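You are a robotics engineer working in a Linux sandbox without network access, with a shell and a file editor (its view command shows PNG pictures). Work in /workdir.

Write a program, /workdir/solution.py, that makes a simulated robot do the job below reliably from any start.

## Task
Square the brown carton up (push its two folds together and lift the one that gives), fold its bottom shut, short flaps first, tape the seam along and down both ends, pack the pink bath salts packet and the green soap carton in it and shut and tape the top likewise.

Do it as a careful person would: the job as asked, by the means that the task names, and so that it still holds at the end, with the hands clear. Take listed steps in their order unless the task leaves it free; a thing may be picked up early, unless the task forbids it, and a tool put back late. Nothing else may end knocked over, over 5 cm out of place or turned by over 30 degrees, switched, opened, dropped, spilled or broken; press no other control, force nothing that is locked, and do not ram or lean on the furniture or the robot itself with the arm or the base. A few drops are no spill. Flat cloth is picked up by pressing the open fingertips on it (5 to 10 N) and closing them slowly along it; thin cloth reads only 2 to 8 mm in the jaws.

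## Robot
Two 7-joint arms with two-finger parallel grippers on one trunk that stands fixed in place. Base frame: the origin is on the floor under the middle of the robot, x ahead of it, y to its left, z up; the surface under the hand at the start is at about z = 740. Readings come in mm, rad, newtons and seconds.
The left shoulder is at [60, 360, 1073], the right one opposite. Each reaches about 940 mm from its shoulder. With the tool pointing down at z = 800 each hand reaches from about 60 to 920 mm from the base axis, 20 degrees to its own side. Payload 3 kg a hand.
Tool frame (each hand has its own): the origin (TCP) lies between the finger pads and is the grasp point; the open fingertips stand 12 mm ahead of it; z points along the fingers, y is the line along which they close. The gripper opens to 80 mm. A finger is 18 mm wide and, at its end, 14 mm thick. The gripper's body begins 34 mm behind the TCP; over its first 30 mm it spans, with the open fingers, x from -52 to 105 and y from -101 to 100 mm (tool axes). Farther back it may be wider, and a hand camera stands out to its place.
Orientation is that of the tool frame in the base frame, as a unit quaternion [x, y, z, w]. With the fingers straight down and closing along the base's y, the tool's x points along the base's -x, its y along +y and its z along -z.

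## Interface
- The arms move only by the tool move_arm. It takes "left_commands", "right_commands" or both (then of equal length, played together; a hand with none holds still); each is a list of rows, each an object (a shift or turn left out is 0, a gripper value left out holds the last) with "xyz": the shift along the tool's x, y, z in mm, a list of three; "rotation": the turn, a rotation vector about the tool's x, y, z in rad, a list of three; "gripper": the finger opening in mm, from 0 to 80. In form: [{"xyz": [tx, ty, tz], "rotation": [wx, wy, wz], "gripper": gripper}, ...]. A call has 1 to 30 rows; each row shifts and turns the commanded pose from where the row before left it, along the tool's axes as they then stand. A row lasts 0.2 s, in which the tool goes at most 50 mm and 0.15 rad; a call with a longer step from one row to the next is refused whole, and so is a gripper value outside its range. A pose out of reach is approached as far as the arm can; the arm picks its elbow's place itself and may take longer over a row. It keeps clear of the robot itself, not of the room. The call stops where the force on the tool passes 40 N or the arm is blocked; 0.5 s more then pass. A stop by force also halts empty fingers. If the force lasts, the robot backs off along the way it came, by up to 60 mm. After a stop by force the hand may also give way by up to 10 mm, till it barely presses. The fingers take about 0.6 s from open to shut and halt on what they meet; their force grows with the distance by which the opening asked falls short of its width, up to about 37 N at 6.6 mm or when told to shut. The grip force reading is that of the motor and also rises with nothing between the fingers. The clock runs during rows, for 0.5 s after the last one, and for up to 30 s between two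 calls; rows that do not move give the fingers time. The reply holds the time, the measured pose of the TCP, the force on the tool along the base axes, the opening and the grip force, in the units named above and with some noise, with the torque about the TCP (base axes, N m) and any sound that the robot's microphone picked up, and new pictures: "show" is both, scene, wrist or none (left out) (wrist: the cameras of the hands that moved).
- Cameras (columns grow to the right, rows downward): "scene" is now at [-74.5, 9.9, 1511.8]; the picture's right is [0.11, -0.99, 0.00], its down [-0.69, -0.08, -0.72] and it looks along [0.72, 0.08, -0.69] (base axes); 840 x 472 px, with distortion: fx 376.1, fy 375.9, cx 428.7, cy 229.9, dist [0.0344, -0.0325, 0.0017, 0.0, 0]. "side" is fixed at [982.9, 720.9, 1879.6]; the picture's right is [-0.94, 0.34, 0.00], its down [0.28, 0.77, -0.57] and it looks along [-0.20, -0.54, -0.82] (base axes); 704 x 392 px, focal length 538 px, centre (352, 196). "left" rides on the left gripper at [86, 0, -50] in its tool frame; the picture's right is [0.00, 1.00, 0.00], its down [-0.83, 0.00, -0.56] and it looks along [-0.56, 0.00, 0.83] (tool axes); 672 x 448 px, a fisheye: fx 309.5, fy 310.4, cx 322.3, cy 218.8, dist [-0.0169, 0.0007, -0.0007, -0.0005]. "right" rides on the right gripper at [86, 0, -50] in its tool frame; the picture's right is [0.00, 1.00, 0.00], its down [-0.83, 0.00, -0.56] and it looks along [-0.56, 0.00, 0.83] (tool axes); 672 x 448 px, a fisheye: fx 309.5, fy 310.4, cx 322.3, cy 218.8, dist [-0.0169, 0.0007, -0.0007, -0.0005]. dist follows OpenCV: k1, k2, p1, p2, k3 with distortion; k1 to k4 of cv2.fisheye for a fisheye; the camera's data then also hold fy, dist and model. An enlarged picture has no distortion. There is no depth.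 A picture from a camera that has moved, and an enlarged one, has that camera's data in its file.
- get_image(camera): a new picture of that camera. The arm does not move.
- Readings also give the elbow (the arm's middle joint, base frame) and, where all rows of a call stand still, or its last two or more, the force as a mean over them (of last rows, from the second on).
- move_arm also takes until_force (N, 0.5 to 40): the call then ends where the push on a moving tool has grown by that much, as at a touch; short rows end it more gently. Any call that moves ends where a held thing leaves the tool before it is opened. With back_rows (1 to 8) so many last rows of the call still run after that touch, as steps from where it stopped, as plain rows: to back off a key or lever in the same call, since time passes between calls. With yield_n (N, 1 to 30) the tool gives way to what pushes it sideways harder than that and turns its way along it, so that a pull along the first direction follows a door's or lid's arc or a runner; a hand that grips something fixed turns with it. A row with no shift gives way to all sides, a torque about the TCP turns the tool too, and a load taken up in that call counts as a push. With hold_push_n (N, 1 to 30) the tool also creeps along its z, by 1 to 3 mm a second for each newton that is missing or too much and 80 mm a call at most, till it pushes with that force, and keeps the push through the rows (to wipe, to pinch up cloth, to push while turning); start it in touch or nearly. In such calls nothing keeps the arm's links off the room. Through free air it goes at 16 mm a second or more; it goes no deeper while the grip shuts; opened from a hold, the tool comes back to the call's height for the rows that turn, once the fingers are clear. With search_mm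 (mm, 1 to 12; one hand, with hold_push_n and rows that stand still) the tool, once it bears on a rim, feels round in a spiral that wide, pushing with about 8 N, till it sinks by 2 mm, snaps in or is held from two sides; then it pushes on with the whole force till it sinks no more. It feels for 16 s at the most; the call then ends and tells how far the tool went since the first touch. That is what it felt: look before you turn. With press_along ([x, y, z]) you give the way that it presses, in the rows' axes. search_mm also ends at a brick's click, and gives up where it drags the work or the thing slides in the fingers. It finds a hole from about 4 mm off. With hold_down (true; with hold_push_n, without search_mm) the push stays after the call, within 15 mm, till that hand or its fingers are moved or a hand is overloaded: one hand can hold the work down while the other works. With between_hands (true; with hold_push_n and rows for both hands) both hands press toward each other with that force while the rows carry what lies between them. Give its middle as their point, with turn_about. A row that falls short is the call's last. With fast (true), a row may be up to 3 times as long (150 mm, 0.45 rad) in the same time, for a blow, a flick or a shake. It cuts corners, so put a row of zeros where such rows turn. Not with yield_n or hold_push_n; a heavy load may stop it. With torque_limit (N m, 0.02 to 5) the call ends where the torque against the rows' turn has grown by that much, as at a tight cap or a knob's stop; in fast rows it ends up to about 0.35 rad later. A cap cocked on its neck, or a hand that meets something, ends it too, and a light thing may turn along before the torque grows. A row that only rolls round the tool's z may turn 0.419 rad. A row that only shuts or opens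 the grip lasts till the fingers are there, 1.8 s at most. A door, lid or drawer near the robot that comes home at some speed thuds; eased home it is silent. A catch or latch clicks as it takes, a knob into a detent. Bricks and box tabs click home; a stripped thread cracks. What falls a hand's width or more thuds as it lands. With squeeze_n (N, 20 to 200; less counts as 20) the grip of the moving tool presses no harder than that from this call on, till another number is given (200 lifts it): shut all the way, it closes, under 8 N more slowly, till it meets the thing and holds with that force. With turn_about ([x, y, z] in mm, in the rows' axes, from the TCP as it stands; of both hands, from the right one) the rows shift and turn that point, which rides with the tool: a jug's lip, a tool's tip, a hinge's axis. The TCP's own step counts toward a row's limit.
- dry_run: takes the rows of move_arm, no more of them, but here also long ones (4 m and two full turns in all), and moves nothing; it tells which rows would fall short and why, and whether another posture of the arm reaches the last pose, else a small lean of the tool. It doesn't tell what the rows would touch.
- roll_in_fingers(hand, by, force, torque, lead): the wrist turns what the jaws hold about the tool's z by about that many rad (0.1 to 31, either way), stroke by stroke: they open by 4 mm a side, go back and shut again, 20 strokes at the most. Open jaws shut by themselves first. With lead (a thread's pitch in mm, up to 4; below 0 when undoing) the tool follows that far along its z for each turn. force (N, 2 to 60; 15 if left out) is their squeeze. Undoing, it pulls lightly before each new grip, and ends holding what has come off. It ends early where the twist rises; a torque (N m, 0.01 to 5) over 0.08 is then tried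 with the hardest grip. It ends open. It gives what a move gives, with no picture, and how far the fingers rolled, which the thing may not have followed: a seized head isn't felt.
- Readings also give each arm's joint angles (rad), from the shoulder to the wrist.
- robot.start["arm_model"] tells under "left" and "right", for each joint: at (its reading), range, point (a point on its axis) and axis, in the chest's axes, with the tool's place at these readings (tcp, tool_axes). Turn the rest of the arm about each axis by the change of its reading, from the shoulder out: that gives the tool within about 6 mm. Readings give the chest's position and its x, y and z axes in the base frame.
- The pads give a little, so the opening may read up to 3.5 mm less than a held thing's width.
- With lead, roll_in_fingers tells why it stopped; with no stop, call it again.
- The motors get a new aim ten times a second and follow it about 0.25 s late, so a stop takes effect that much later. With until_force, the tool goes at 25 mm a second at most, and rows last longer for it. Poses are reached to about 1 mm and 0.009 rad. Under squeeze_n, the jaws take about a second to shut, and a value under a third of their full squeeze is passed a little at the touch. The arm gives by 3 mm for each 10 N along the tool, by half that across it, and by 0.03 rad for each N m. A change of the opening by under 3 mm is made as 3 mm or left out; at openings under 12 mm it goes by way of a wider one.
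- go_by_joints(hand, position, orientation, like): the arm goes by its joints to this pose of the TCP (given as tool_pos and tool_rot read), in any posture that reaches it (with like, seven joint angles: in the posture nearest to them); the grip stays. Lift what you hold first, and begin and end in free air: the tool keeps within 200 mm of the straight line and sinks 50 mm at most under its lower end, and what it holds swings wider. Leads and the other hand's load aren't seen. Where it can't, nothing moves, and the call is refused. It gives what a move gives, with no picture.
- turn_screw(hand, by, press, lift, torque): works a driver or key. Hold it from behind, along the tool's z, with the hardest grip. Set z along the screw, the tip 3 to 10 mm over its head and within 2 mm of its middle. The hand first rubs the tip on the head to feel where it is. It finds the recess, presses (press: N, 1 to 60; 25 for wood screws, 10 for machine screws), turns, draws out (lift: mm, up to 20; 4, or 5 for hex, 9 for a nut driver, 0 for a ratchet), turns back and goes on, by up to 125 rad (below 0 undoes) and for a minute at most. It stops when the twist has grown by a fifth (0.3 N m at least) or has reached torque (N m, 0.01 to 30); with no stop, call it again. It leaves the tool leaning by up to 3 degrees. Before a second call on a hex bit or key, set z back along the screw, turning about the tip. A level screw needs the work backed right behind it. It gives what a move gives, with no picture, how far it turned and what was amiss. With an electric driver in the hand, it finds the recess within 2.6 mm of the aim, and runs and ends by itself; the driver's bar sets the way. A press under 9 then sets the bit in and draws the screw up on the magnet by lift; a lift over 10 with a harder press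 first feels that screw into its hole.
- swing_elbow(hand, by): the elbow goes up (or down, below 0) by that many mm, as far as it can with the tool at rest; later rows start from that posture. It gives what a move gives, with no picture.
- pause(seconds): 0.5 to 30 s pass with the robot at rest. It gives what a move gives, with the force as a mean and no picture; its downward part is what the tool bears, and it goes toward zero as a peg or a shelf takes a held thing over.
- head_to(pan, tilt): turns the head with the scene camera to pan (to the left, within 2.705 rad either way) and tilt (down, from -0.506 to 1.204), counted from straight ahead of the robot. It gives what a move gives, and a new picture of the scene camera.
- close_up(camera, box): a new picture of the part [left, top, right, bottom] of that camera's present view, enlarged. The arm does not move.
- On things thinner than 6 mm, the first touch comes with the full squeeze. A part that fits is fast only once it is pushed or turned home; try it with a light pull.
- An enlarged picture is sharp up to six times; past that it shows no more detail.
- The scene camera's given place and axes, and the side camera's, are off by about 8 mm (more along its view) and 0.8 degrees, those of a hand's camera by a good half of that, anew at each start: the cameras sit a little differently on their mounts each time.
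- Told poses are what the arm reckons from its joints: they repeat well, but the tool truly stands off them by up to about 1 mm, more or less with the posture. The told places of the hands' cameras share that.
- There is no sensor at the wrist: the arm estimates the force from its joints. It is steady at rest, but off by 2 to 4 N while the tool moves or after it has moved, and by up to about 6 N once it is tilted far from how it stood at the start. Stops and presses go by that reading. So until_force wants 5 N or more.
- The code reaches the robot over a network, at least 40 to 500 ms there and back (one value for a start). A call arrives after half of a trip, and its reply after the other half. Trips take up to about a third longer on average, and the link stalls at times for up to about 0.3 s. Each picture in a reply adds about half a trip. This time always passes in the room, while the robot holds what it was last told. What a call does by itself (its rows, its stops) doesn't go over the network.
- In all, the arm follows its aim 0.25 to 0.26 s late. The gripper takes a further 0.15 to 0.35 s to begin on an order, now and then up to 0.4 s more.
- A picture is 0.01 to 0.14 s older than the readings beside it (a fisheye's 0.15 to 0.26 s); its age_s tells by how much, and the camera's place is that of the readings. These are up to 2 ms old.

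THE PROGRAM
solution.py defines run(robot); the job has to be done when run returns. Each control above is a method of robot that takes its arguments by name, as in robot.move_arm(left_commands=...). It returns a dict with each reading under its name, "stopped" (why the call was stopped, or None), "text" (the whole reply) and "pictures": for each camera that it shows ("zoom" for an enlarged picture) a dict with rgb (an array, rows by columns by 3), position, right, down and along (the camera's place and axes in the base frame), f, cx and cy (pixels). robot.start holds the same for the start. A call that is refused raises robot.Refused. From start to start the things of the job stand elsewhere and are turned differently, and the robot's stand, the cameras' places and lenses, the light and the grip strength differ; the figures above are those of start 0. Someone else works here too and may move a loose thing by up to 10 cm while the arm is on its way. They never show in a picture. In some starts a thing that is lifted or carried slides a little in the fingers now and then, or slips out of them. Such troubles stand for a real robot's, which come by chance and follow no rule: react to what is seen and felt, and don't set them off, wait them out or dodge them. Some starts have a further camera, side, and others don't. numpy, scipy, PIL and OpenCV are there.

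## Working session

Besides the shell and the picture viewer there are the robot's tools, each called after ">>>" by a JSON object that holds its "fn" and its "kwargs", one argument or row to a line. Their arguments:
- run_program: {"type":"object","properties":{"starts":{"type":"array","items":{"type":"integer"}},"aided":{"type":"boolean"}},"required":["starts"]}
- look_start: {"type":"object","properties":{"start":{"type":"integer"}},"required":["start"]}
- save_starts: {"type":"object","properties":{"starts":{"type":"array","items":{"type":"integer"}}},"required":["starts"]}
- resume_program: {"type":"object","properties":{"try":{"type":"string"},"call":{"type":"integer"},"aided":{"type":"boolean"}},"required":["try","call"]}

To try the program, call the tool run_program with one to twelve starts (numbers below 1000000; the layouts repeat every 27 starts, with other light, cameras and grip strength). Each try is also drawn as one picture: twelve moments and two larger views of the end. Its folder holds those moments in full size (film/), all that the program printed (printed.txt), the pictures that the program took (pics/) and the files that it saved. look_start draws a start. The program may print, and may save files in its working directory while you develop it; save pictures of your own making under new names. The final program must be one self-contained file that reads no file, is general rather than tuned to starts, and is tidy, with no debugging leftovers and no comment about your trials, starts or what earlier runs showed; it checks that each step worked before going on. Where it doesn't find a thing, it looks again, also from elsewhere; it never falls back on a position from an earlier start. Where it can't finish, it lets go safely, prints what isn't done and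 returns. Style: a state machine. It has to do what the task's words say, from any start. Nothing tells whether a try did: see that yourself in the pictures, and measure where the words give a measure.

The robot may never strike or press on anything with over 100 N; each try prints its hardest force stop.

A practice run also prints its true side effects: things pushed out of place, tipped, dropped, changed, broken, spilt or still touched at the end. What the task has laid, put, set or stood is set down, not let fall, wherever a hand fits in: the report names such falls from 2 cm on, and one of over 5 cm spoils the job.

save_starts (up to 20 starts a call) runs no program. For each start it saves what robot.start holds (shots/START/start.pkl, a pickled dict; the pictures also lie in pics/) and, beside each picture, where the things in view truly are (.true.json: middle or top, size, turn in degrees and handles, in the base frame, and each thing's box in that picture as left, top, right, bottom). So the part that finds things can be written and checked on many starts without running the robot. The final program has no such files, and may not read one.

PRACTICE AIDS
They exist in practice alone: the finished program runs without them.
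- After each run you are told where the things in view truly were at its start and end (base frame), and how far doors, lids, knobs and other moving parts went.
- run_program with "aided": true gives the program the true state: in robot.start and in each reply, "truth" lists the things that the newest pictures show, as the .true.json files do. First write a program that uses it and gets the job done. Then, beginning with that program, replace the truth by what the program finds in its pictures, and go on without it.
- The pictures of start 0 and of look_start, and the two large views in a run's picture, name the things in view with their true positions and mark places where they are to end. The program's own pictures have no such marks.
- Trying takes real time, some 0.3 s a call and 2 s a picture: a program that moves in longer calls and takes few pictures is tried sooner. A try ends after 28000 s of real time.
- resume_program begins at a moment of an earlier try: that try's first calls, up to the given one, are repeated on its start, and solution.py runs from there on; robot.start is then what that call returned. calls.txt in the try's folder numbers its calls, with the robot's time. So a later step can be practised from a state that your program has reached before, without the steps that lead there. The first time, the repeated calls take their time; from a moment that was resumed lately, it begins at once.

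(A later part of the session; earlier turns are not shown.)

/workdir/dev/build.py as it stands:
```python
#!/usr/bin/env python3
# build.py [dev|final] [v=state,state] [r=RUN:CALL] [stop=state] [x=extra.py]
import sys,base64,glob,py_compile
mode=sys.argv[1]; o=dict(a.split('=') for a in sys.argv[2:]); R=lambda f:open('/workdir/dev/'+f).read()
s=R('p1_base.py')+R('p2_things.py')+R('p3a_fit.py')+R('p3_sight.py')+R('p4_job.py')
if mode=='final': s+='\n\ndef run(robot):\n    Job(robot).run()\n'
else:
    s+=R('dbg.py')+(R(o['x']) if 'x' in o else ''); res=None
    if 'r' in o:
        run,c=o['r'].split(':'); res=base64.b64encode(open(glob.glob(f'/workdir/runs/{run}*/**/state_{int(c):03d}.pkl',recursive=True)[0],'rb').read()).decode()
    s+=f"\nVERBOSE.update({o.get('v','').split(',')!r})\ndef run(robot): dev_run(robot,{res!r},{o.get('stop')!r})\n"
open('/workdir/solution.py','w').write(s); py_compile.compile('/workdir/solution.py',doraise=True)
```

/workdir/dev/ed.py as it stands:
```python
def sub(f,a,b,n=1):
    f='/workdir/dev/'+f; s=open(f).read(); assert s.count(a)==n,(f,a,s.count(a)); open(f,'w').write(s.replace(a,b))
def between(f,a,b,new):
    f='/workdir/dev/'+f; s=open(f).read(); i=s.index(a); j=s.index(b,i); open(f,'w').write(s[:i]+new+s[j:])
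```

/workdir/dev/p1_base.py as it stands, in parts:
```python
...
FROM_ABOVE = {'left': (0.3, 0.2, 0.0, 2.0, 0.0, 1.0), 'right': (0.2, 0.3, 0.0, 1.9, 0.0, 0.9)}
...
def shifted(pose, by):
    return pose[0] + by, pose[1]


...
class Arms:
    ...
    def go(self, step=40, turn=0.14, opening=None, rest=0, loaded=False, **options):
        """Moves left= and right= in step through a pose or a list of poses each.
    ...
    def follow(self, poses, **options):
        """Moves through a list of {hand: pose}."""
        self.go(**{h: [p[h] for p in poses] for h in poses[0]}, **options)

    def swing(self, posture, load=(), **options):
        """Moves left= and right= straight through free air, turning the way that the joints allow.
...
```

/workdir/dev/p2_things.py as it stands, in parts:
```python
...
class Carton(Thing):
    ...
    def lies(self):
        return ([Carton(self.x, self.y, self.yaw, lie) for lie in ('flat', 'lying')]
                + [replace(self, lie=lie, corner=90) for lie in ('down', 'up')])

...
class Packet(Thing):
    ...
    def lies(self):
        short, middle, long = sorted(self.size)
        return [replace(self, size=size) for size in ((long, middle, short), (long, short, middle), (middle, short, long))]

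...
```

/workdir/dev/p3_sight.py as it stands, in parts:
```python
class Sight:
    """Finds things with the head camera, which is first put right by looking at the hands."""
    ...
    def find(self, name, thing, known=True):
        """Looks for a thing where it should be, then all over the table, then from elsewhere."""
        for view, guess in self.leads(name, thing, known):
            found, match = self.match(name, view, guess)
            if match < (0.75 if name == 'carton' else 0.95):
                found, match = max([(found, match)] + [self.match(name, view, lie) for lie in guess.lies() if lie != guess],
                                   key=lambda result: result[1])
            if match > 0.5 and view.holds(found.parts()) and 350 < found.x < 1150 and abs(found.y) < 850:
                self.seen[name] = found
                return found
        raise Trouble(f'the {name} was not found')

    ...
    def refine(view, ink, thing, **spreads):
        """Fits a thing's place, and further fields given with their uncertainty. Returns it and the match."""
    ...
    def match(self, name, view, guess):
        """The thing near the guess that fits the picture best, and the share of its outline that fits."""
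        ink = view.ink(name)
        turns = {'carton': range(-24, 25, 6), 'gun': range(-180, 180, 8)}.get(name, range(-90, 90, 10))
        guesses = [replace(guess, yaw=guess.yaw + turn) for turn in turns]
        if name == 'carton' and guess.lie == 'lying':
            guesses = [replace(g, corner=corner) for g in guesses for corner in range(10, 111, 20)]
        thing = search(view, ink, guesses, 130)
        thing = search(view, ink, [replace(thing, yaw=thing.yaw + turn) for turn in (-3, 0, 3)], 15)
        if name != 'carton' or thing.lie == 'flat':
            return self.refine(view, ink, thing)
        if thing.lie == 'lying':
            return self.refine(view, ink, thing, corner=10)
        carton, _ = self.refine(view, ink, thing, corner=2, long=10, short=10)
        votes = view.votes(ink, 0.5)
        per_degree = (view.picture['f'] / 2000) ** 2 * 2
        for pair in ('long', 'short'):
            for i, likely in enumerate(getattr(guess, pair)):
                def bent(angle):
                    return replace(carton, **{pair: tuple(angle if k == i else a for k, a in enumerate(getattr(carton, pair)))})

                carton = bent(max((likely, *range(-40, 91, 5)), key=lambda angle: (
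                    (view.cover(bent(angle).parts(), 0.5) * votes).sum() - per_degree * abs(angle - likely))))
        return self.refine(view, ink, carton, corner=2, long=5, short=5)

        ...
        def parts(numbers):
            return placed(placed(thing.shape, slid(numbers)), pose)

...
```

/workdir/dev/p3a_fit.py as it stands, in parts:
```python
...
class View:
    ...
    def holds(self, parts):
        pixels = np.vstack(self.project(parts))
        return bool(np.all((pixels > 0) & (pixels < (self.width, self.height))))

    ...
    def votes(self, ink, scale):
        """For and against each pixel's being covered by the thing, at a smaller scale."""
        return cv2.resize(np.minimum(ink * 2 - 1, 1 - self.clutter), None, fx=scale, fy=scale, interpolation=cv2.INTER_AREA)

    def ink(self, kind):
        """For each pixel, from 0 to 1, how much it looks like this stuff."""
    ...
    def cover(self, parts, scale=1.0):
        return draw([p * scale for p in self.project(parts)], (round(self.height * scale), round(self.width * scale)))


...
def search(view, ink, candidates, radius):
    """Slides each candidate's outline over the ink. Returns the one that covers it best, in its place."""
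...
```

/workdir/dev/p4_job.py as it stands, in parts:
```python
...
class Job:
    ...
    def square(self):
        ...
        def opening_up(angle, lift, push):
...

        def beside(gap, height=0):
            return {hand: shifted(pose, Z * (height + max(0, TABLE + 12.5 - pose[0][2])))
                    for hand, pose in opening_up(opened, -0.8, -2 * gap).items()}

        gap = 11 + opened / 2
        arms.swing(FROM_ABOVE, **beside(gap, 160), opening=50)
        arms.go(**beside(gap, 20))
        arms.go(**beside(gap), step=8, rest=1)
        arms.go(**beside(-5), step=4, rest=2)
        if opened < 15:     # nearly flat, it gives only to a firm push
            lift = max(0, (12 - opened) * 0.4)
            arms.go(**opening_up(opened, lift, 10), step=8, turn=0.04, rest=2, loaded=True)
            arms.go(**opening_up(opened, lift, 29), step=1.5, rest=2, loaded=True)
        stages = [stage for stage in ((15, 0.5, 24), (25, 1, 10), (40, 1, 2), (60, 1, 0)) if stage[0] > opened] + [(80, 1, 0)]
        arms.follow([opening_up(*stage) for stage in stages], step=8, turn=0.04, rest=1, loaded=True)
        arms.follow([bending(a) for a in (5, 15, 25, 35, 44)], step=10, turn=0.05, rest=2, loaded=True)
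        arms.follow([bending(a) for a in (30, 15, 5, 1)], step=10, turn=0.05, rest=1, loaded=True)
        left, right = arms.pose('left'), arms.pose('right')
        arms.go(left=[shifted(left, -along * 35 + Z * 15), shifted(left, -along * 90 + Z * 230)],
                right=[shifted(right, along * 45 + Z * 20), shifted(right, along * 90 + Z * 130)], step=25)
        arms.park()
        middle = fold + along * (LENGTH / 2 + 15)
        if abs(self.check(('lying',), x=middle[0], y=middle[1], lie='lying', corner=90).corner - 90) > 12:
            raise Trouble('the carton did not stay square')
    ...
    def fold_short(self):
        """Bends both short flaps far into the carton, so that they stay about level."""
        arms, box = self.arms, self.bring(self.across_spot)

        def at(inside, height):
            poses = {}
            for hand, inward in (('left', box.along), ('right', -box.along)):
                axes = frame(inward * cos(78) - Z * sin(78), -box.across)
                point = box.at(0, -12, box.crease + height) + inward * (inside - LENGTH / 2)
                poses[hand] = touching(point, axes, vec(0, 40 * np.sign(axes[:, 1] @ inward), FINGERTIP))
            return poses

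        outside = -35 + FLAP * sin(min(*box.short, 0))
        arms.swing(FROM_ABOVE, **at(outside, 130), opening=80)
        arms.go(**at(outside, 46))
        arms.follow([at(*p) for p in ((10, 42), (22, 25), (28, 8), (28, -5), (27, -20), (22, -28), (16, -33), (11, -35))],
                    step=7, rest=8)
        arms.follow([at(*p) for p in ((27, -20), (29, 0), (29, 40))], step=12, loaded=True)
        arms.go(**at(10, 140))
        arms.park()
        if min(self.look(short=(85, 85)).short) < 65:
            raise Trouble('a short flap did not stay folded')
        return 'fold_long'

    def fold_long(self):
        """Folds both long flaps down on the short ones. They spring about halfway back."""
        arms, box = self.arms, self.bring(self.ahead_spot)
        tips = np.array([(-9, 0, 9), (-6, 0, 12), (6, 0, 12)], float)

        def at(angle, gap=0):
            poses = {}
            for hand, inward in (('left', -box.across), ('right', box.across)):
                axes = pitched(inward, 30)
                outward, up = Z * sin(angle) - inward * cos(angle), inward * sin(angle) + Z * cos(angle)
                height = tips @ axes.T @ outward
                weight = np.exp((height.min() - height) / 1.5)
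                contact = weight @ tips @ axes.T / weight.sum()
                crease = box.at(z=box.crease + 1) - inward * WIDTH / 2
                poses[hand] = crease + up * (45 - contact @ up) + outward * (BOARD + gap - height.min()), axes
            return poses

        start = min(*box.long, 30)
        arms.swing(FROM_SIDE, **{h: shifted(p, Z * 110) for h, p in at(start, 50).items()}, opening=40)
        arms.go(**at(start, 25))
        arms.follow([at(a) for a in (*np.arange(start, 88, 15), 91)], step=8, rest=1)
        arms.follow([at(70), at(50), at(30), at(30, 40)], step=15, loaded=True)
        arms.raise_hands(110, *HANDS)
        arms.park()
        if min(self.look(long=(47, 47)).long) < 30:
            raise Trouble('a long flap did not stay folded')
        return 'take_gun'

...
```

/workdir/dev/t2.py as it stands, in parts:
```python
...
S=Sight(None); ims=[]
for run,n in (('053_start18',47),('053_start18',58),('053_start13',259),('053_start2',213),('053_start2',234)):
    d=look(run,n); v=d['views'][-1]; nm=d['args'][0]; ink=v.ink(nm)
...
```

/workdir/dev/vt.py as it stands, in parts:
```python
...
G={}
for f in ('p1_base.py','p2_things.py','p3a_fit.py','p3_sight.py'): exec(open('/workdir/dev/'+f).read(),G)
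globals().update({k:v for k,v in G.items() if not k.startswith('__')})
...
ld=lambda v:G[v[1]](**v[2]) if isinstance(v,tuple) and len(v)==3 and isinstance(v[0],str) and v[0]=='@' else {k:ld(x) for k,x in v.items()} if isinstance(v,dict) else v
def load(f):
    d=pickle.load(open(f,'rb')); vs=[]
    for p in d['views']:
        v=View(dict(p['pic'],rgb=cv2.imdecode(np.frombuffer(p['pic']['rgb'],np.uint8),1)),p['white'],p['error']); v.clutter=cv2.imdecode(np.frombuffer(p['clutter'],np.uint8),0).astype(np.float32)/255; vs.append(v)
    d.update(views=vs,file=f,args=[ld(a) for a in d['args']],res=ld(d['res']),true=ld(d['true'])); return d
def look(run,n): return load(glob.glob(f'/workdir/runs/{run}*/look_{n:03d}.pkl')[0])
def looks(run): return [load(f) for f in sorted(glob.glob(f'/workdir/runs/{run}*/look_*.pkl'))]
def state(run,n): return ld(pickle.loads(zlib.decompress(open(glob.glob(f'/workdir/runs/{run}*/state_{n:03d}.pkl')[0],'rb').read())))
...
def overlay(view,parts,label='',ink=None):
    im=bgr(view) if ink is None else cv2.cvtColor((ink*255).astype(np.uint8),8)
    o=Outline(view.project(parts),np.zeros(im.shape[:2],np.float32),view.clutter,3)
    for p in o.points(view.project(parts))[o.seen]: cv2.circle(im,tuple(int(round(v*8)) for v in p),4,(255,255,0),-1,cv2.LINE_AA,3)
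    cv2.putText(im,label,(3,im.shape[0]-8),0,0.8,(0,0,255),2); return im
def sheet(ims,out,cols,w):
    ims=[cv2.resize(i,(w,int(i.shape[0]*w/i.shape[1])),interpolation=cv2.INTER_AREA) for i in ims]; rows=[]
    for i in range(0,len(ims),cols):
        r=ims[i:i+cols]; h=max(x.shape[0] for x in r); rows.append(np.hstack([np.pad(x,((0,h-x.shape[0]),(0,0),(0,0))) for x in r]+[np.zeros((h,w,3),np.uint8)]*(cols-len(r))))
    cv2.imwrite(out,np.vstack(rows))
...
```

View /tmp/m.png

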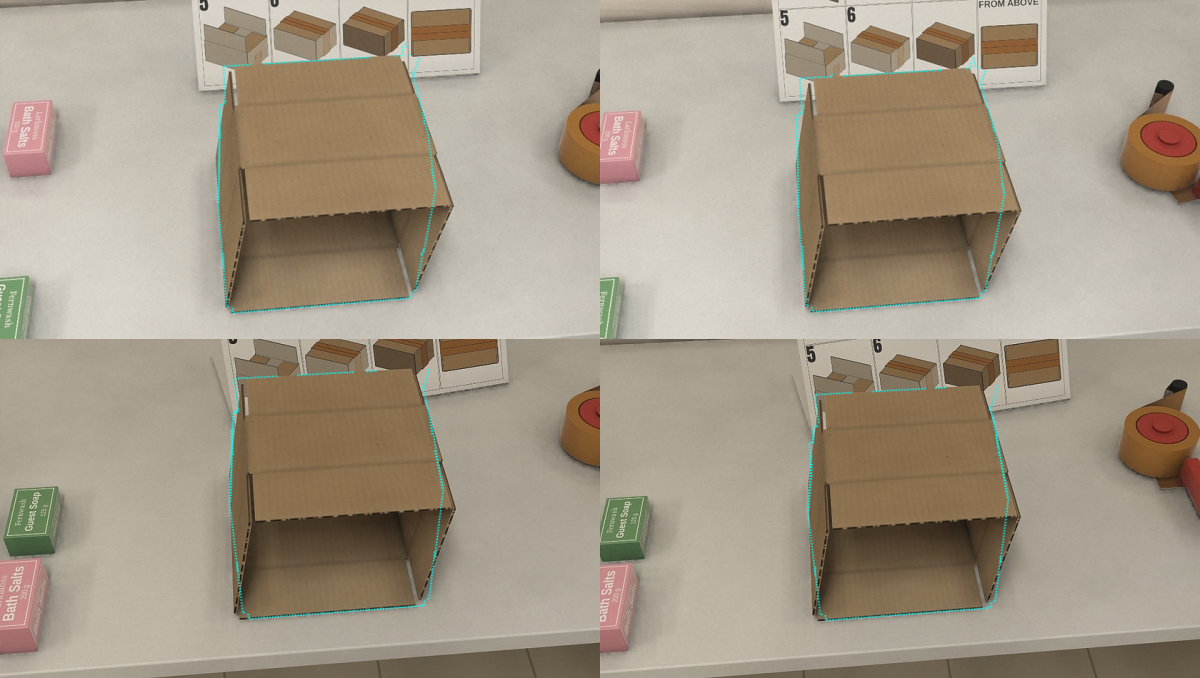

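```bash
cd /workdir/dev; cat > t3.py <<'EOF'
from vt import *
S=Sight(None); ims=[]
for run,n in (('057_start6',83),('057_start10',81),('053_start2',82),('057_start9',None)):
    d=look(run,n) if n else [d for d in looks(run) if d['kind']=='find' and d['args'][0]=='carton' and d['args'][1].lie!='flat'][0]
    v=d['views'][0]; g=d['args'][1]; ink=v.ink('carton'); print(run,S.match('carton',v,g),v.holds(S.match('carton',v,g)[0].parts()))
    for c in (10,70,80,90):
        t=search(v,ink,[replace(g,corner=c)],130); print('   ',c,t.x,t.y,(v.cover(t.parts())*v.votes(ink,1)).sum(),S.refine(v,ink,t,corner=10))
    ims.append(overlay(v,S.match('carton',v,g)[0].parts(),ink=ink*(1-0.5*v.clutter)))
sheet(ims,'/tmp/m.png',4,330)
EOF
python3 t3.py | sed 's/np.float64//g; s/\(\.[0-9]\)[0-9]*/\1/g; s/, long=[^)]*), short=[^)]*)//'
```

```text
057_start6 (Carton(x=(604.1), y=(-121.6), yaw=(-91.7), lie='lying', corner=(89.7)), (0.5)) True
    10 711.4 -159.9 36493.5 (Carton(x=(707.6), y=(-160.4), yaw=(-87.7), lie='lying', corner=(4.8)), (0.0))
    70 611.1 -126.6 62609.6 (Carton(x=(606.2), y=(-128.8), yaw=(-90.0), lie='lying', corner=(80.9)), (1.0))
    80 607.8 -126.1 68476.4 (Carton(x=(606.2), y=(-128.8), yaw=(-90.0), lie='lying', corner=(80.9)), (1.0))
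    90 610.8 -129.7 63989.2 (Carton(x=(606.2), y=(-128.8), yaw=(-90.0), lie='lying', corner=(80.9)), (1.0))
057_start10 (Carton(x=(688.2), y=(-80.8), yaw=(-93.4), lie='lying', corner=(86.6)), (0.4)) True
    10 800.7 -111.7 36746.0 (Carton(x=(801.8), y=(-111.5), yaw=(-89.0), lie='lying', corner=(11.8)), (0.0))
    70 695.2 -76.9 66737.7 (Carton(x=(691.1), y=(-81.4), yaw=(-89.7), lie='lying', corner=(79.7)), (1.0))
    80 696.0 -80.3 72845.7 (Carton(x=(691.1), y=(-81.4), yaw=(-89.7), lie='lying', corner=(79.7)), (1.0))
    90 694.1 -86.7 68267.6 (Carton(x=(691.1), y=(-81.4), yaw=(-89.7), lie='lying', corner=(79.7)), (1.0))
053_start2 (Carton(x=(687.3), y=(-163.1), yaw=(-89.6), lie='lying', corner=(85.8)), (1.0)) True
    10 801.1 -202.8 36064.4 (Carton(x=(801.2), y=(-202.9), yaw=(-89.2), lie='lying', corner=(11.1)), (0.0))
    70 697.0 -162.5 61941.4 (Carton(x=(687.3), y=(-163.1), yaw=(-89.6), lie='lying', corner=(85.7)), (1.0))
    80 688.5 -161.0 68681.0 (Carton(x=(687.3), y=(-163.1), yaw=(-89.6), lie='lying', corner=(85.7)), (1.0))
    90 692.0 -161.5 69979.1 (Carton(x=(687.3), y=(-163.1), yaw=(-89.6), lie='lying', corner=(85.8)), (1.0))
057_start9 (Carton(x=(692.8), y=(-171.9), yaw=(-89.8), lie='lying', corner=(81.9)), (1.0)) True
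    10 800.8 -208.4 39622.3 (Carton(x=(801.2), y=(-208.3), yaw=(-89.4), lie='lying', corner=(11.4)), (0.0))
    70 700.7 -171.1 66279.1 (Carton(x=(692.8), y=(-171.9), yaw=(-89.8), lie='lying', corner=(81.9)), (1.0))
    80 696.9 -170.3 72276.0 (Carton(x=(692.8), y=(-171.9), yaw=(-89.8), lie='lying', corner=(81.9)), (1.0))
    90 695.6 -170.0 68833.7 (Carton(x=(692.8), y=(-171.9), yaw=(-89.8), lie='lying', corner=(81.9)), (1.0))
```

View /tmp/m.png

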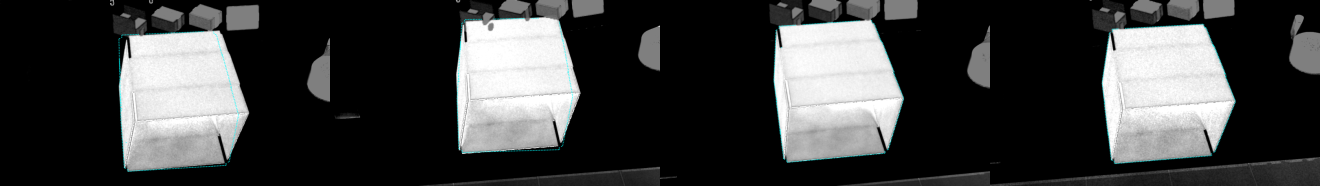

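```bash
cd /workdir/dev; python3 - <<'EOF'
from ed import *
between('p4_job.py','        def beside(gap, height=0):',"        if opened < 15:",'''        def beside(gap, height=0):
            return {hand: shifted(pose, Z * height) for hand, pose in opening_up(opened, 0.1, -2 * gap).items()}

        gap = 11 + opened / 2
        arms.swing(FROM_ABOVE, **beside(gap, 160), opening=50)
        arms.go(**beside(gap, 15))
        arms.go(**beside(gap), step=3, rest=1)
        arms.go(**beside(-5), step=4, rest=2)
''')
sub('p4_job.py',"(5, 15, 25, 35, 44)], step=10, turn=0.05, rest=2,","(5, 15, 25, 35, 44)], step=10, turn=0.05, rest=20,")
between('p3_sight.py',"        if name == 'carton' and guess.lie == 'lying':","        if name != 'carton' or thing.lie == 'flat':","""        thing = search(view, ink, guesses, 130)
        if name == 'carton' and guess.lie == 'lying':
            thing = search(view, ink, [replace(g, corner=corner) for g in guesses for corner in range(10, 111, 10)], 130)
        thing = search(view, ink, [replace(thing, yaw=thing.yaw + turn) for turn in (-3, 0, 3)], 15)
""")
sub('p3_sight.py',"""        thing = search(view, ink, guesses, 130)
        if name == 'carton' and guess.lie == 'lying':
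            thing = search(view, ink, [replace(g, corner=corner) for g in guesses for corner in range(10, 111, 10)], 130)
""","""        if name == 'carton' and guess.lie == 'lying':
            guesses = [replace(g, corner=corner) for g in guesses for corner in range(8, 105, 8)]
        thing = search(view, ink, guesses, 130)
""")
sub('p3_sight.py',"""                found, match = max([(found, match)] + [self.match(name, view, lie) for lie in guess.lies() if lie != guess],
                                   key=lambda result: result[1])
""","""                others = [self.match(name, view, lie) for lie in guess.lies() if lie != guess]
                found, match = max([(found, match), *others], key=lambda result: result[1] + 0.1 * (result[0] is found))
""")
EOF
cat > t3.py <<'EOF'
from vt import *
import time
S=Sight(None)
for d in looks('053')+looks('057'):
  if d['kind']=='find' and d['args'][0]=='carton' and d['true'] and d['res'].lie!='flat' and d['args'][1].lie=='lying' and int(d['file'][-7:-4])<100:
    t=time.time(); f,q=S.match('carton',d['views'][0],d['args'][1]); print(d['file'][14:-4],'c%.0f q%.2f %.1fs'%(f.corner,q,time.time()-t),end=' | ')
EOF
python3 t3.py; awk '/^fold_long/{n++} n>=1' ../runs/057_start18/log.txt | grep -B6 -A6 TROUBLE | cut -c1-170; ./build.py dev r=057_start6:68 stop=stand_up
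```

```text
fold_long #102 t180
   #104 find carton 621,-80 y-90.2 down c88 L-1,2 S85,85 q0.96  | d 1.0,-1.8,-0.2 c90 L-99,-99 S-99,-99
   #113 find carton 684,-77 y-19.8 down c87 L-3,1 S85,85 q0.96  | d 4.3,-1.1,0.2 c90 L-99,-99 S-99,-99
   #116 L714,-8,970 F2,6,5 o40 R665,-143,967 F-6,-3,3 o40 stopped in row 13 (left hand): the force on the tool passed its limit at 48 N (the readings are
TROUBLE the arm was stopped: stopped in row 13 (left hand): the force on the tool passed its limit at 48 N (the readings are from after the stop); the commanded pose is n
recover #116 t215
   #124 find carton 688,-57 y-19.6 down c88 L9,9 S85,85 q0.96  | d 1.6,-0.5,0.4 c90 L-99,-99 S-99,-99
fold_short #124 t230
   #126 find carton 688,-57 y-19.5 down c88 L9,9 S90,85 q0.96  | d 1.6,-0.6,0.5 c90 L-99,-99 S-99,-99
   #135 find carton 620,-76 y-90.0 down c88 L8,9 S90,85 q0.98  | d 0.3,-2.0,-0.0 c90 L-99,-99 S-99,-99
   #144 find carton 620,-77 y-89.6 down c88 L8,9 S85,85 q0.97  | d 1.2,-2.9,-0.6 c90 L-99,-99 S-99,-99bash:  7580 Killed                     python3 t3.py
```

>>> {"fn": "resume_program", "kwargs": {
  "try": "057_start6",
  "call": 68,
  "aided": true
}}

```text
start 6: the program ran to its end; ended at 139 s after 18 calls; force stops 0; side effects: none; picture: runs/058_start6/film.png
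truly, at the start (base frame, mm): brown carton middle [605.0, -125.0, 742.0], turned -90.0 degrees; pink bath salts packet middle [731.0, 152.0, 761.0], turned 136.0 degrees; brown carton inside top [560.0, -125.0, 818.0], turned -90.0 degrees; green soap carton middle [546.0, 199.0, 756.0], turned -108.0 degrees; brown carton back bottom flap middle [516.0, -275.0, 751.0], turned to 0.0 degrees (shut 90.0, open 0.0); brown carton front bottom flap middle [516.0, -125.0, 742.0], turned to 0.0 degrees (shut 90.0, open 0.0); brown carton back wall middle [605.0, -275.0, 751.0], turned to 178.0 degrees (shut 90.0, open 0.0); brown carton left bottom flap middle [520.0, -95.0, 748.0], turned to 0.0 degrees (shut 90.0, open 0.0); brown carton left wall middle [605.0, -95.0, 748.0], turned to 2.0 degrees (shut 90.0, open 0.0); brown carton left top flap middle [690.0, -95.0, 748.0], turned to 0.0 degrees (shut 90.0, open 0.0); brown carton back top flap middle [694.0, -275.0, 751.0], turned to 0.0 degrees (shut 90.0, open 0.0); brown carton front top flap middle [694.0, -125.0, 742.0], turned to 0.0 degrees (shut 90.0, open 0.0)
truly, at the end (base frame, mm): brown carton middle [608.0, -116.0, 742.0], turned -91.0 degrees; pink bath salts packet middle [776.0, 235.0, 761.0], turned -180.0 degrees; brown carton inside top [564.0, -116.0, 818.0], turned -91.0 degrees; green soap carton middle [486.0, 236.0, 756.0], turned -180.0 degrees; red tape gun middle [644.0, -536.0, 769.0], turned 10.0 degrees
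truly, parts that move: brown carton back bottom flap turns from 90 (shut) to 0 (open) degrees: 0 at the start, 0 to 0 on the way, 0 at the end; brown carton front bottom flap turns from 90 (shut) to 0 (open) degrees: 0 at the start, 0 to 0.1 on the way, 0.1 at the end; brown carton back wall turns from 90 (shut) to 0 (open) degrees: 178 at the start, 45 to 178 on the way, 90.6 at the end; brown carton left bottom flap turns from 90 (shut) to 0 (open) degrees: 0 at the start, 0 to 0 on the way, 0 at the end; brown carton left wall turns from 90 (shut) to 0 (open) degrees: 2 at the start, 2 to 135 on the way, 89.4 at the end; brown carton left top flap turns from 90 (shut) to 0 (open) degrees: 0 at the start, 0 to 0 on the way, 0 at the end; brown carton back top flap turns from 90 (shut) to 0 (open) degrees: 0 at the start, 0 to 0 on the way, 0 at the end; brown carton front top flap turns from 90 (shut) to 0 (open) degrees: 0 at the start, 0 to 0.2 on the way, 0.2 at the end
The carton is packed, and taped at the bottom and the top.
```

```bash
cd /workdir/dev; python3 - <<'EOF'
from ed import *
sub('vt.py',"def looks(run): return [load(f) for f in sorted(glob.glob(f'/workdir/runs/{run}*/look_*.pkl'))]","""def looks(run,ok=lambda d:True):
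    for f in sorted(glob.glob(f'/workdir/runs/{run}*/look_*.pkl')):
        d=pickle.load(open(f,'rb')); d.update(file=f,n=int(f[-7:-4]),args=[ld(a) for a in d['args']],res=ld(d['res']),true=ld(d['true']))
        if ok(d): yield load(f)""")
sub('p4_job.py',"(22, -28), (16, -33), (11, -35))],\n                    step=7, rest=8)","(22, -28), (16, -33), (9, -35))],\n                    step=7, rest=14)")
sub('p4_job.py',"""        arms.follow([at(a) for a in (*np.arange(start, 88, 15), 91)], step=8, rest=1)
""","""        arms.follow([at(a) for a in np.linspace(start, 55, 5)], step=5, until_force=20)     # a raised short flap would jam them
        arms.follow([at(a) for a in (67, 79, 91)], step=8, rest=3, loaded=True)
""")
EOF
cat > t3.py <<'EOF'
from vt import *
import time
S=Sight(None)
for d in looks('05[37]',lambda d:d['kind']=='find' and d['args'][0]=='carton' and d['args'][1].lie=='lying' and d['n']<100):
    t=time.time(); f,q=S.match('carton',d['views'][0],d['args'][1]); print(d['file'][14:-4].replace('look_','').replace('start',''),'c%.0f q%.2f %.1fs'%(f.corner,q,time.time()-t),end=' | ')
EOF
python3 t3.py; ./build.py dev
```

```text
053_1/097 c10 q0.95 0.4s | 053_1/099 c11 q0.94 0.4s | 053_11/084 c84 q1.00 0.4s | 053_13/098 c85 q1.00 0.4s | 053_15/093 c6 q0.95 0.4s | 053_2/082 c86 q1.00 0.4s | 053_3/097 c12 q0.95 0.4s | 053_3/099 c12 q0.92 0.4s | 053_5/096 c86 q1.00 0.4s | 053_7/083 c85 q1.00 0.4s | 053_9/095 c7 q0.95 0.4s | 057_1/099 c81 q1.00 0.4s | 057_10/081 c80 q1.00 0.3s | 057_14/082 c81 q1.00 0.3s | 057_15/082 c80 q1.00 0.3s | 057_16/082 c81 q1.00 0.3s | 057_17/083 c81 q1.00 0.3s | 057_18/083 c81 q1.00 0.3s | 057_3/083 c81 q1.00 0.3s | 057_6/083 c81 q1.00 0.3s | 057_8/084 c81 q1.00 0.3s | 057_8/097 c87 q0.48 0.3s | 057_9/082 c82 q1.00 0.3s | 
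```

>>> {"fn": "run_program", "kwargs": {
  "starts": [1,12,18,16,17,19],
  "aided": true
}}

```text
start 1: the program ran to its end; ended at 805 s after 368 calls; force stops 0; side effects: none; picture: runs/059_start1/film.png
truly, at the start (base frame, mm): brown carton middle [629.0, -193.0, 742.0], turned -80.0 degrees; pink bath salts packet middle [625.0, 48.0, 761.0], turned 55.0 degrees; brown carton inside top [585.0, -200.0, 818.0], turned -80.0 degrees; green soap carton middle [518.0, 118.0, 756.0], turned 81.0 degrees; brown carton back bottom flap middle [566.0, -356.0, 751.0], turned to 0.0 degrees (shut 90.0, open 0.0); brown carton right bottom flap middle [575.0, -385.0, 744.0], turned to -0.0 degrees (shut 90.0, open 0.0); brown carton back wall middle [654.0, -340.0, 751.0], turned to 178.0 degrees (shut 90.0, open 0.0); red tape gun middle [671.0, -532.0, 769.0], turned 36.0 degrees; brown carton front bottom flap middle [541.0, -208.0, 742.0], turned to 0.0 degrees (shut 90.0, open 0.0); brown carton left bottom flap middle [540.0, -177.0, 748.0], turned to 0.0 degrees (shut 90.0, open 0.0); brown carton back top flap middle [742.0, -325.0, 751.0], turned to 0.0 degrees (shut 90.0, open 0.0); brown carton right top flap middle [743.0, -356.0, 744.0], turned to -0.0 degrees (shut 90.0, open 0.0); brown carton left top flap middle [707.0, -149.0, 748.0], turned to 0.0 degrees (shut 90.0, open 0.0); brown carton left wall middle [623.0, -163.0, 748.0], turned to 2.0 degrees (shut 90.0, open 0.0); carton leaflet middle [951.0, -102.0, 873.0], turned -78.0 degrees; brown carton front top flap middle [716.0, -178.0, 742.0], turned to 0.0 degrees (shut 90.0, open 0.0)
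truly, at the end (base frame, mm): brown carton middle [641.0, -143.0, 792.0], turned 160.0 degrees; pink bath salts packet middle [668.0, -58.0, 764.0], turned 69.0 degrees; brown carton inside top [668.0, -71.0, 748.0], turned 160.0 degrees; green soap carton middle [669.0, -58.0, 801.0], turned 69.0 degrees; red tape gun middle [671.0, -531.0, 769.0], turned 36.0 degrees
truly, parts that move: brown carton back bottom flap turns from 90 (shut) to 0 (open) degrees: 0 at the start, 0 to 90.4 on the way, 90 at the end; brown carton right bottom flap turns from 90 (shut) to 0 (open) degrees: -0 at the start, -0 to 161.7 on the way, 89.7 at the end; brown carton back wall turns from 90 (shut) to 0 (open) degrees: 178 at the start, 45 to 178 on the way, 92.6 at the end; brown carton front bottom flap turns from 90 (shut) to 0 (open) degrees: 0 at the start, -1.2 to 90.4 on the way, 90 at the end; brown carton left bottom flap turns from 90 (shut) to 0 (open) degrees: 0 at the start, 0 to 159.4 on the way, 89.7 at the end; brown carton back top flap turns from 90 (shut) to 0 (open) degrees: 0 at the start, -54.5 to 90.4 on the way, 90.4 at the end; brown carton right top flap turns from 90 (shut) to 0 (open) degrees: -0 at the start, -25.4 to 161.7 on the way, 92.7 at the end; brown carton left top flap turns from 90 (shut) to 0 (open) degrees: 0 at the start, -26.3 to 160.1 on the way, 91.8 at the end
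clear_space: the held thing has slipped out of the fingers
tape: 213 mm along the seam, 62 and 68 mm down the ends
return_gun: the held thing has slipped out of the fingers
tape: 213 mm along the seam, 90 and 90 mm down the ends
The carton is packed, and taped at the bottom and the top.

start 12: the program ran to its end; ended at 775 s after 338 calls; force stops 0; side effects: none; picture: runs/059_start12/film.png
truly, at the start (base frame, mm): brown carton middle [646.0, -177.0, 742.0], turned -96.0 degrees; pink bath salts packet middle [607.0, 53.0, 761.0], turned -90.0 degrees; brown carton inside top [602.0, -172.0, 818.0], turned -96.0 degrees; green soap carton middle [588.0, 208.0, 756.0], turned -168.0 degrees; brown carton back bottom flap middle [541.0, -316.0, 751.0], turned to 0.0 degrees (shut 90.0, open 0.0); brown carton right bottom flap middle [542.0, -346.0, 744.0], turned to -0.0 degrees (shut 90.0, open 0.0); brown carton back wall middle [630.0, -326.0, 751.0], turned to 178.0 degrees (shut 90.0, open 0.0); brown carton front bottom flap middle [558.0, -167.0, 742.0], turned to 0.0 degrees (shut 90.0, open 0.0); brown carton back top flap middle [718.0, -335.0, 751.0], turned to 0.0 degrees (shut 90.0, open 0.0); brown carton left bottom flap middle [565.0, -137.0, 748.0], turned to 0.0 degrees (shut 90.0, open 0.0); brown carton left wall middle [649.0, -147.0, 748.0], turned to 2.0 degrees (shut 90.0, open 0.0); brown carton front top flap middle [734.0, -186.0, 742.0], turned to 0.0 degrees (shut 90.0, open 0.0); brown carton left top flap middle [734.0, -156.0, 748.0], turned to 0.0 degrees (shut 90.0, open 0.0); red tape gun middle [775.0, -534.0, 769.0], turned 16.0 degrees
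truly, at the end (base frame, mm): brown carton middle [658.0, -149.0, 792.0], turned 161.0 degrees; pink bath salts packet middle [685.0, -64.0, 764.0], turned -110.0 degrees; brown carton inside top [684.0, -76.0, 748.0], turned 161.0 degrees; green soap carton middle [686.0, -62.0, 801.0], turned -109.0 degrees
truly, parts that move: brown carton back bottom flap turns from 90 (shut) to 0 (open) degrees: 0 at the start, 0 to 90.4 on the way, 90 at the end; brown carton right bottom flap turns from 90 (shut) to 0 (open) degrees: -0 at the start, -0 to 161.7 on the way, 89.8 at the end; brown carton back wall turns from 90 (shut) to 0 (open) degrees: 178 at the start, 45 to 178 on the way, 92.5 at the end; brown carton front bottom flap turns from 90 (shut) to 0 (open) degrees: 0 at the start, -2.3 to 90.4 on the way, 90 at the end; brown carton back top flap turns from 90 (shut) to 0 (open) degrees: 0 at the start, -54.9 to 90.4 on the way, 90.4 at the end; brown carton left bottom flap turns from 90 (shut) to 0 (open) degrees: 0 at the start, 0 to 159.8 on the way, 89.7 at the end; brown carton left wall turns from 90 (shut) to 0 (open) degrees: 2 at the start, 2 to 135 on the way, 87.5 at the end; brown carton front top flap turns from 90 (shut) to 0 (open) degrees: 0 at the start, -54.6 to 90.4 on the way, 90.3 at the end
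tape: 213 mm along the seam, 62 and 58 mm down the ends
tape: 213 mm along the seam, 90 and 90 mm down the ends
The carton is packed, and taped at the bottom and the top.

start 18: the program ran to its end; ended at 744 s after 358 calls; force stops 0; side effects: none; picture: runs/059_start18/film.png
truly, at the start (base frame, mm): brown carton middle [589.0, -203.0, 742.0], turned -115.0 degrees; pink bath salts packet middle [650.0, 37.0, 761.0], turned -58.0 degrees; brown carton inside top [548.0, -184.0, 818.0], turned -115.0 degrees; green soap carton middle [549.0, 26.0, 756.0], turned -84.0 degrees; brown carton back bottom flap middle [445.0, -301.0, 751.0], turned to 0.0 degrees (shut 90.0, open 0.0); brown carton right bottom flap middle [436.0, -330.0, 744.0], turned to -0.0 degrees (shut 90.0, open 0.0); brown carton back wall middle [526.0, -339.0, 751.0], turned to 178.0 degrees (shut 90.0, open 0.0); brown carton right wall middle [513.0, -366.0, 744.0], turned to 2.0 degrees (shut 90.0, open 0.0); brown carton left bottom flap middle [524.0, -140.0, 748.0], turned to 0.0 degrees (shut 90.0, open 0.0); brown carton front bottom flap middle [508.0, -165.0, 742.0], turned to 0.0 degrees (shut 90.0, open 0.0); brown carton back top flap middle [606.0, -376.0, 751.0], turned to 0.0 degrees (shut 90.0, open 0.0); brown carton left wall middle [601.0, -175.0, 748.0], turned to 2.0 degrees (shut 90.0, open 0.0); brown carton front top flap middle [669.0, -240.0, 742.0], turned to 0.0 degrees (shut 90.0, open 0.0); red tape gun middle [624.0, -537.0, 769.0], turned 14.0 degrees; brown carton left top flap middle [678.0, -211.0, 748.0], turned to 0.0 degrees (shut 90.0, open 0.0)
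truly, at the end (base frame, mm): brown carton middle [659.0, -151.0, 792.0], turned 160.0 degrees; pink bath salts packet middle [686.0, -69.0, 764.0], turned 69.0 degrees; brown carton inside top [685.0, -79.0, 748.0], turned 160.0 degrees; green soap carton middle [686.0, -68.0, 801.0], turned 69.0 degrees; red tape gun middle [623.0, -535.0, 769.0], turned 14.0 degrees
truly, parts that move: brown carton back bottom flap turns from 90 (shut) to 0 (open) degrees: 0 at the start, 0 to 90.4 on the way, 90 at the end; brown carton right bottom flap turns from 90 (shut) to 0 (open) degrees: -0 at the start, -0 to 152.2 on the way, 89.7 at the end; brown carton back wall turns from 90 (shut) to 0 (open) degrees: 178 at the start, 45 to 178 on the way, 92.1 at the end; brown carton right wall turns from 90 (shut) to 0 (open) degrees: 2 at the start, 2 to 135 on the way, 87.9 at the end; brown carton left bottom flap turns from 90 (shut) to 0 (open) degrees: 0 at the start, 0 to 167.2 on the way, 92.5 at the end; brown carton front bottom flap turns from 90 (shut) to 0 (open) degrees: 0 at the start, -2.4 to 90.4 on the way, 90 at the end; brown carton back top flap turns from 90 (shut) to 0 (open) degrees: 0 at the start, -55.9 to 90.4 on the way, 90.4 at the end; brown carton left wall turns from 90 (shut) to 0 (open) degrees: 2 at the start, 2 to 135 on the way, 87.9 at the end
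tape_far_end: the gun has slid in the fingers
tape: 213 mm along the seam, 62 and 62 mm down the ends
tape: 213 mm along the seam, 90 and 90 mm down the ends
The carton is packed, and taped at the bottom and the top.

start 16: the program ran to its end; ended at 1093 s after 500 calls; force stops 0; side effects: none; picture: runs/059_start16/film.png
truly, at the start (base frame, mm): brown carton middle [642.0, -52.0, 742.0], turned -75.0 degrees; pink bath salts packet middle [797.0, 136.0, 761.0], turned 127.0 degrees; brown carton inside top [599.0, -64.0, 818.0], turned -75.0 degrees; green soap carton middle [593.0, 172.0, 756.0], turned 41.0 degrees; brown carton back wall middle [681.0, -197.0, 751.0], turned to 178.0 degrees (shut 90.0, open 0.0); brown carton back bottom flap middle [596.0, -220.0, 751.0], turned to 0.0 degrees (shut 90.0, open 0.0); brown carton right wall middle [689.0, -226.0, 744.0], turned to 2.0 degrees (shut 90.0, open 0.0); brown carton right bottom flap middle [607.0, -248.0, 744.0], turned to -0.0 degrees (shut 90.0, open 0.0); brown carton back top flap middle [767.0, -174.0, 751.0], turned to 0.0 degrees (shut 90.0, open 0.0); brown carton right top flap middle [771.0, -204.0, 744.0], turned to -0.0 degrees (shut 90.0, open 0.0); brown carton left wall middle [635.0, -23.0, 748.0], turned to 2.0 degrees (shut 90.0, open 0.0); brown carton left top flap middle [717.0, -1.0, 748.0], turned to 0.0 degrees (shut 90.0, open 0.0); brown carton front bottom flap middle [557.0, -75.0, 742.0], turned to 0.0 degrees (shut 90.0, open 0.0); brown carton left bottom flap middle [553.0, -45.0, 748.0], turned to 0.0 degrees (shut 90.0, open 0.0); brown carton front top flap middle [728.0, -29.0, 742.0], turned to 0.0 degrees (shut 90.0, open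 0.0); red tape gun middle [753.0, -522.0, 769.0], turned -6.0 degrees
truly, at the end (base frame, mm): brown carton middle [662.0, -148.0, 866.0], turned -16.0 degrees; pink bath salts packet middle [688.0, 238.0, 761.0], turned -180.0 degrees; brown carton inside top [684.0, -75.0, 911.0], turned -16.0 degrees; green soap carton middle [543.0, 239.0, 756.0], turned 1.0 degrees
truly, parts that move: brown carton back wall turns from 90 (shut) to 0 (open) degrees: 178 at the start, 45 to 178 on the way, 92.5 at the end; brown carton back bottom flap turns from 90 (shut) to 0 (open) degrees: 0 at the start, 0 to 90.4 on the way, 90.3 at the end; brown carton right wall turns from 90 (shut) to 0 (open) degrees: 2 at the start, 2 to 135 on the way, 87.5 at the end; brown carton right bottom flap turns from 90 (shut) to 0 (open) degrees: -0 at the start, -0 to 156.3 on the way, 90.1 at the end; brown carton back top flap turns from 90 (shut) to 0 (open) degrees: 0 at the start, -0.3 to 1.7 on the way, 0.3 at the end; brown carton right top flap turns from 90 (shut) to 0 (open) degrees: -0 at the start, -0 to -0 on the way, -0 at the end; brown carton left wall turns from 90 (shut) to 0 (open) degrees: 2 at the start, 2 to 135 on the way, 87.5 at the end; brown carton left top flap turns from 90 (shut) to 0 (open) degrees: 0 at the start, 0 to 0 on the way, 0 at the end
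tape: 213 mm along the seam, 64 and 4 mm down the ends
tape: 213 mm along the seam, 64 and 4 mm down the ends
tape: 213 mm along the seam, 62 and 4 mm down the ends
tape: 213 mm along the seam, 64 and 4 mm down the ends
tape_far_end: the held thing has slipped out of the fingers
tape: 213 mm along the seam, 62 and 4 mm down the ends
return_gun: the held thing has slipped out of the fingers
tape: 213 mm along the seam, 64 and 4 mm down the ends
tape: 213 mm along the seam, 62 and 4 mm down the ends
tape_far_end: the held thing has slipped out of the fingers
tape: 213 mm along the seam, 64 and 4 mm down the ends
Not done: shutting and taping the bottom, packing the pink packet, packing the green packet, shutting and taping the top, putting the tape gun back.

start 17: the program ran to its end; ended at 713 s after 348 calls; force stops 0; side effects: none; picture: runs/059_start17/film.png
truly, at the start (base frame, mm): pink bath salts packet middle [705.0, 87.0, 761.0], turned 105.0 degrees; brown carton inside top [646.0, -110.0, 818.0], turned -128.0 degrees; green soap carton middle [552.0, 119.0, 756.0], turned -49.0 degrees; brown carton back wall middle [588.0, -256.0, 751.0], turned to 178.0 degrees (shut 90.0, open 0.0); brown carton back bottom flap middle [519.0, -201.0, 751.0], turned to 0.0 degrees (shut 90.0, open 0.0); brown carton right bottom flap middle [503.0, -227.0, 744.0], turned to -0.0 degrees (shut 90.0, open 0.0); brown carton back top flap middle [658.0, -310.0, 751.0], turned to 0.0 degrees (shut 90.0, open 0.0); brown carton front bottom flap middle [611.0, -83.0, 742.0], turned to 0.0 degrees (shut 90.0, open 0.0); brown carton left wall middle [700.0, -114.0, 748.0], turned to 2.0 degrees (shut 90.0, open 0.0); brown carton front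 top flap middle [751.0, -193.0, 742.0], turned to 0.0 degrees (shut 90.0, open 0.0); brown carton left bottom flap middle [633.0, -62.0, 748.0], turned to 0.0 degrees (shut 90.0, open 0.0); brown carton left top flap middle [766.0, -166.0, 748.0], turned to 0.0 degrees (shut 90.0, open 0.0)
truly, at the end (base frame, mm): brown carton middle [657.0, -187.0, 792.0], turned 160.0 degrees; pink bath salts packet middle [684.0, -102.0, 764.0], turned -110.0 degrees; brown carton inside top [684.0, -115.0, 748.0], turned 160.0 degrees; green soap carton middle [686.0, -100.0, 801.0], turned 70.0 degrees
truly, parts that move: brown carton back wall turns from 90 (shut) to 0 (open) degrees: 178 at the start, 45 to 178 on the way, 92.4 at the end; brown carton back bottom flap turns from 90 (shut) to 0 (open) degrees: 0 at the start, 0 to 90.4 on the way, 90 at the end; brown carton right bottom flap turns from 90 (shut) to 0 (open) degrees: -0 at the start, -0 to 161.1 on the way, 89.7 at the end; brown carton back top flap turns from 90 (shut) to 0 (open) degrees: 0 at the start, -54.2 to 90.4 on the way, 90.4 at the end; brown carton front bottom flap turns from 90 (shut) to 0 (open) degrees: 0 at the start, -2.6 to 90.4 on the way, 90 at the end; brown carton left wall turns from 90 (shut) to 0 (open) degrees: 2 at the start, 2 to 135 on the way, 87.6 at the end; brown carton front top flap turns from 90 (shut) to 0 (open) degrees: 0 at the start, -55.4 to 90.4 on the way, 90.3 at the end; brown carton left bottom flap turns from 90 (shut) to 0 (open) degrees: 0 at the start, 0 to 157 on the way, 89.7 at the end
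clear_space: the arm was stopped: stopped in row 5 (left hand): the force on the tool changed by as much as was asked; the commanded pose now lies on the row's line, as far along as the tool got
tape: 213 mm along the seam, 64 and 50 mm down the ends
tape: 213 mm along the seam, 90 and 90 mm down the ends
The carton is packed, and taped at the bottom and the top.

start 19: the program ran to its end; ended at 710 s after 338 calls; force stops 0; side effects: none; picture: runs/059_start19/film.png
truly, at the start (base frame, mm): brown carton middle [657.0, -44.0, 742.0], turned -80.0 degrees; pink bath salts packet middle [800.0, 167.0, 761.0], turned 73.0 degrees; brown carton inside top [613.0, -52.0, 818.0], turned -80.0 degrees; green soap carton middle [666.0, 152.0, 756.0], turned -123.0 degrees; brown carton back bottom flap middle [595.0, -207.0, 751.0], turned to 0.0 degrees (shut 90.0, open 0.0); brown carton back wall middle [682.0, -192.0, 751.0], turned to 178.0 degrees (shut 90.0, open 0.0); brown carton front bottom flap middle [569.0, -59.0, 742.0], turned to 0.0 degrees (shut 90.0, open 0.0); brown carton left bottom flap middle [568.0, -29.0, 748.0], turned to 0.0 degrees (shut 90.0, open 0.0); brown carton left wall middle [652.0, -14.0, 748.0], turned to 2.0 degrees (shut 90.0, open 0.0); brown carton back top flap middle [770.0, -177.0, 751.0], turned to 0.0 degrees (shut 90.0, open 0.0); brown carton front top flap middle [744.0, -29.0, 742.0], turned to 0.0 degrees (shut 90.0, open 0.0); brown carton left top flap middle [736.0, 0.0, 748.0], turned to 0.0 degrees (shut 90.0, open 0.0)
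truly, at the end (base frame, mm): brown carton middle [658.0, -143.0, 792.0], turned 160.0 degrees; pink bath salts packet middle [685.0, -57.0, 764.0], turned 70.0 degrees; brown carton inside top [684.0, -71.0, 748.0], turned 160.0 degrees; green soap carton middle [686.0, -57.0, 801.0], turned -109.0 degrees
truly, parts that move: brown carton back bottom flap turns from 90 (shut) to 0 (open) degrees: 0 at the start, 0 to 90.4 on the way, 90 at the end; brown carton back wall turns from 90 (shut) to 0 (open) degrees: 178 at the start, 45 to 178 on the way, 92.6 at the end; brown carton front bottom flap turns from 90 (shut) to 0 (open) degrees: 0 at the start, -2 to 90.3 on the way, 90 at the end; brown carton left bottom flap turns from 90 (shut) to 0 (open) degrees: 0 at the start, 0 to 157.6 on the way, 89.7 at the end; brown carton left wall turns from 90 (shut) to 0 (open) degrees: 2 at the start, 2 to 135 on the way, 87.4 at the end; brown carton back top flap turns from 90 (shut) to 0 (open) degrees: 0 at the start, -54.8 to 90.4 on the way, 90.4 at the end; brown carton front top flap turns from 90 (shut) to 0 (open) degrees: 0 at the start, -53.9 to 90.4 on the way, 90.3 at the end; brown carton left top flap turns from 90 (shut) to 0 (open) degrees: 0 at the start, -25.7 to 161.8 on the way, 92.6 at the end
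tape: 213 mm along the seam, 62 and 58 mm down the ends
tape: 213 mm along the seam, 90 and 90 mm down the ends
The carton is packed, and taped at the bottom and the top.
```

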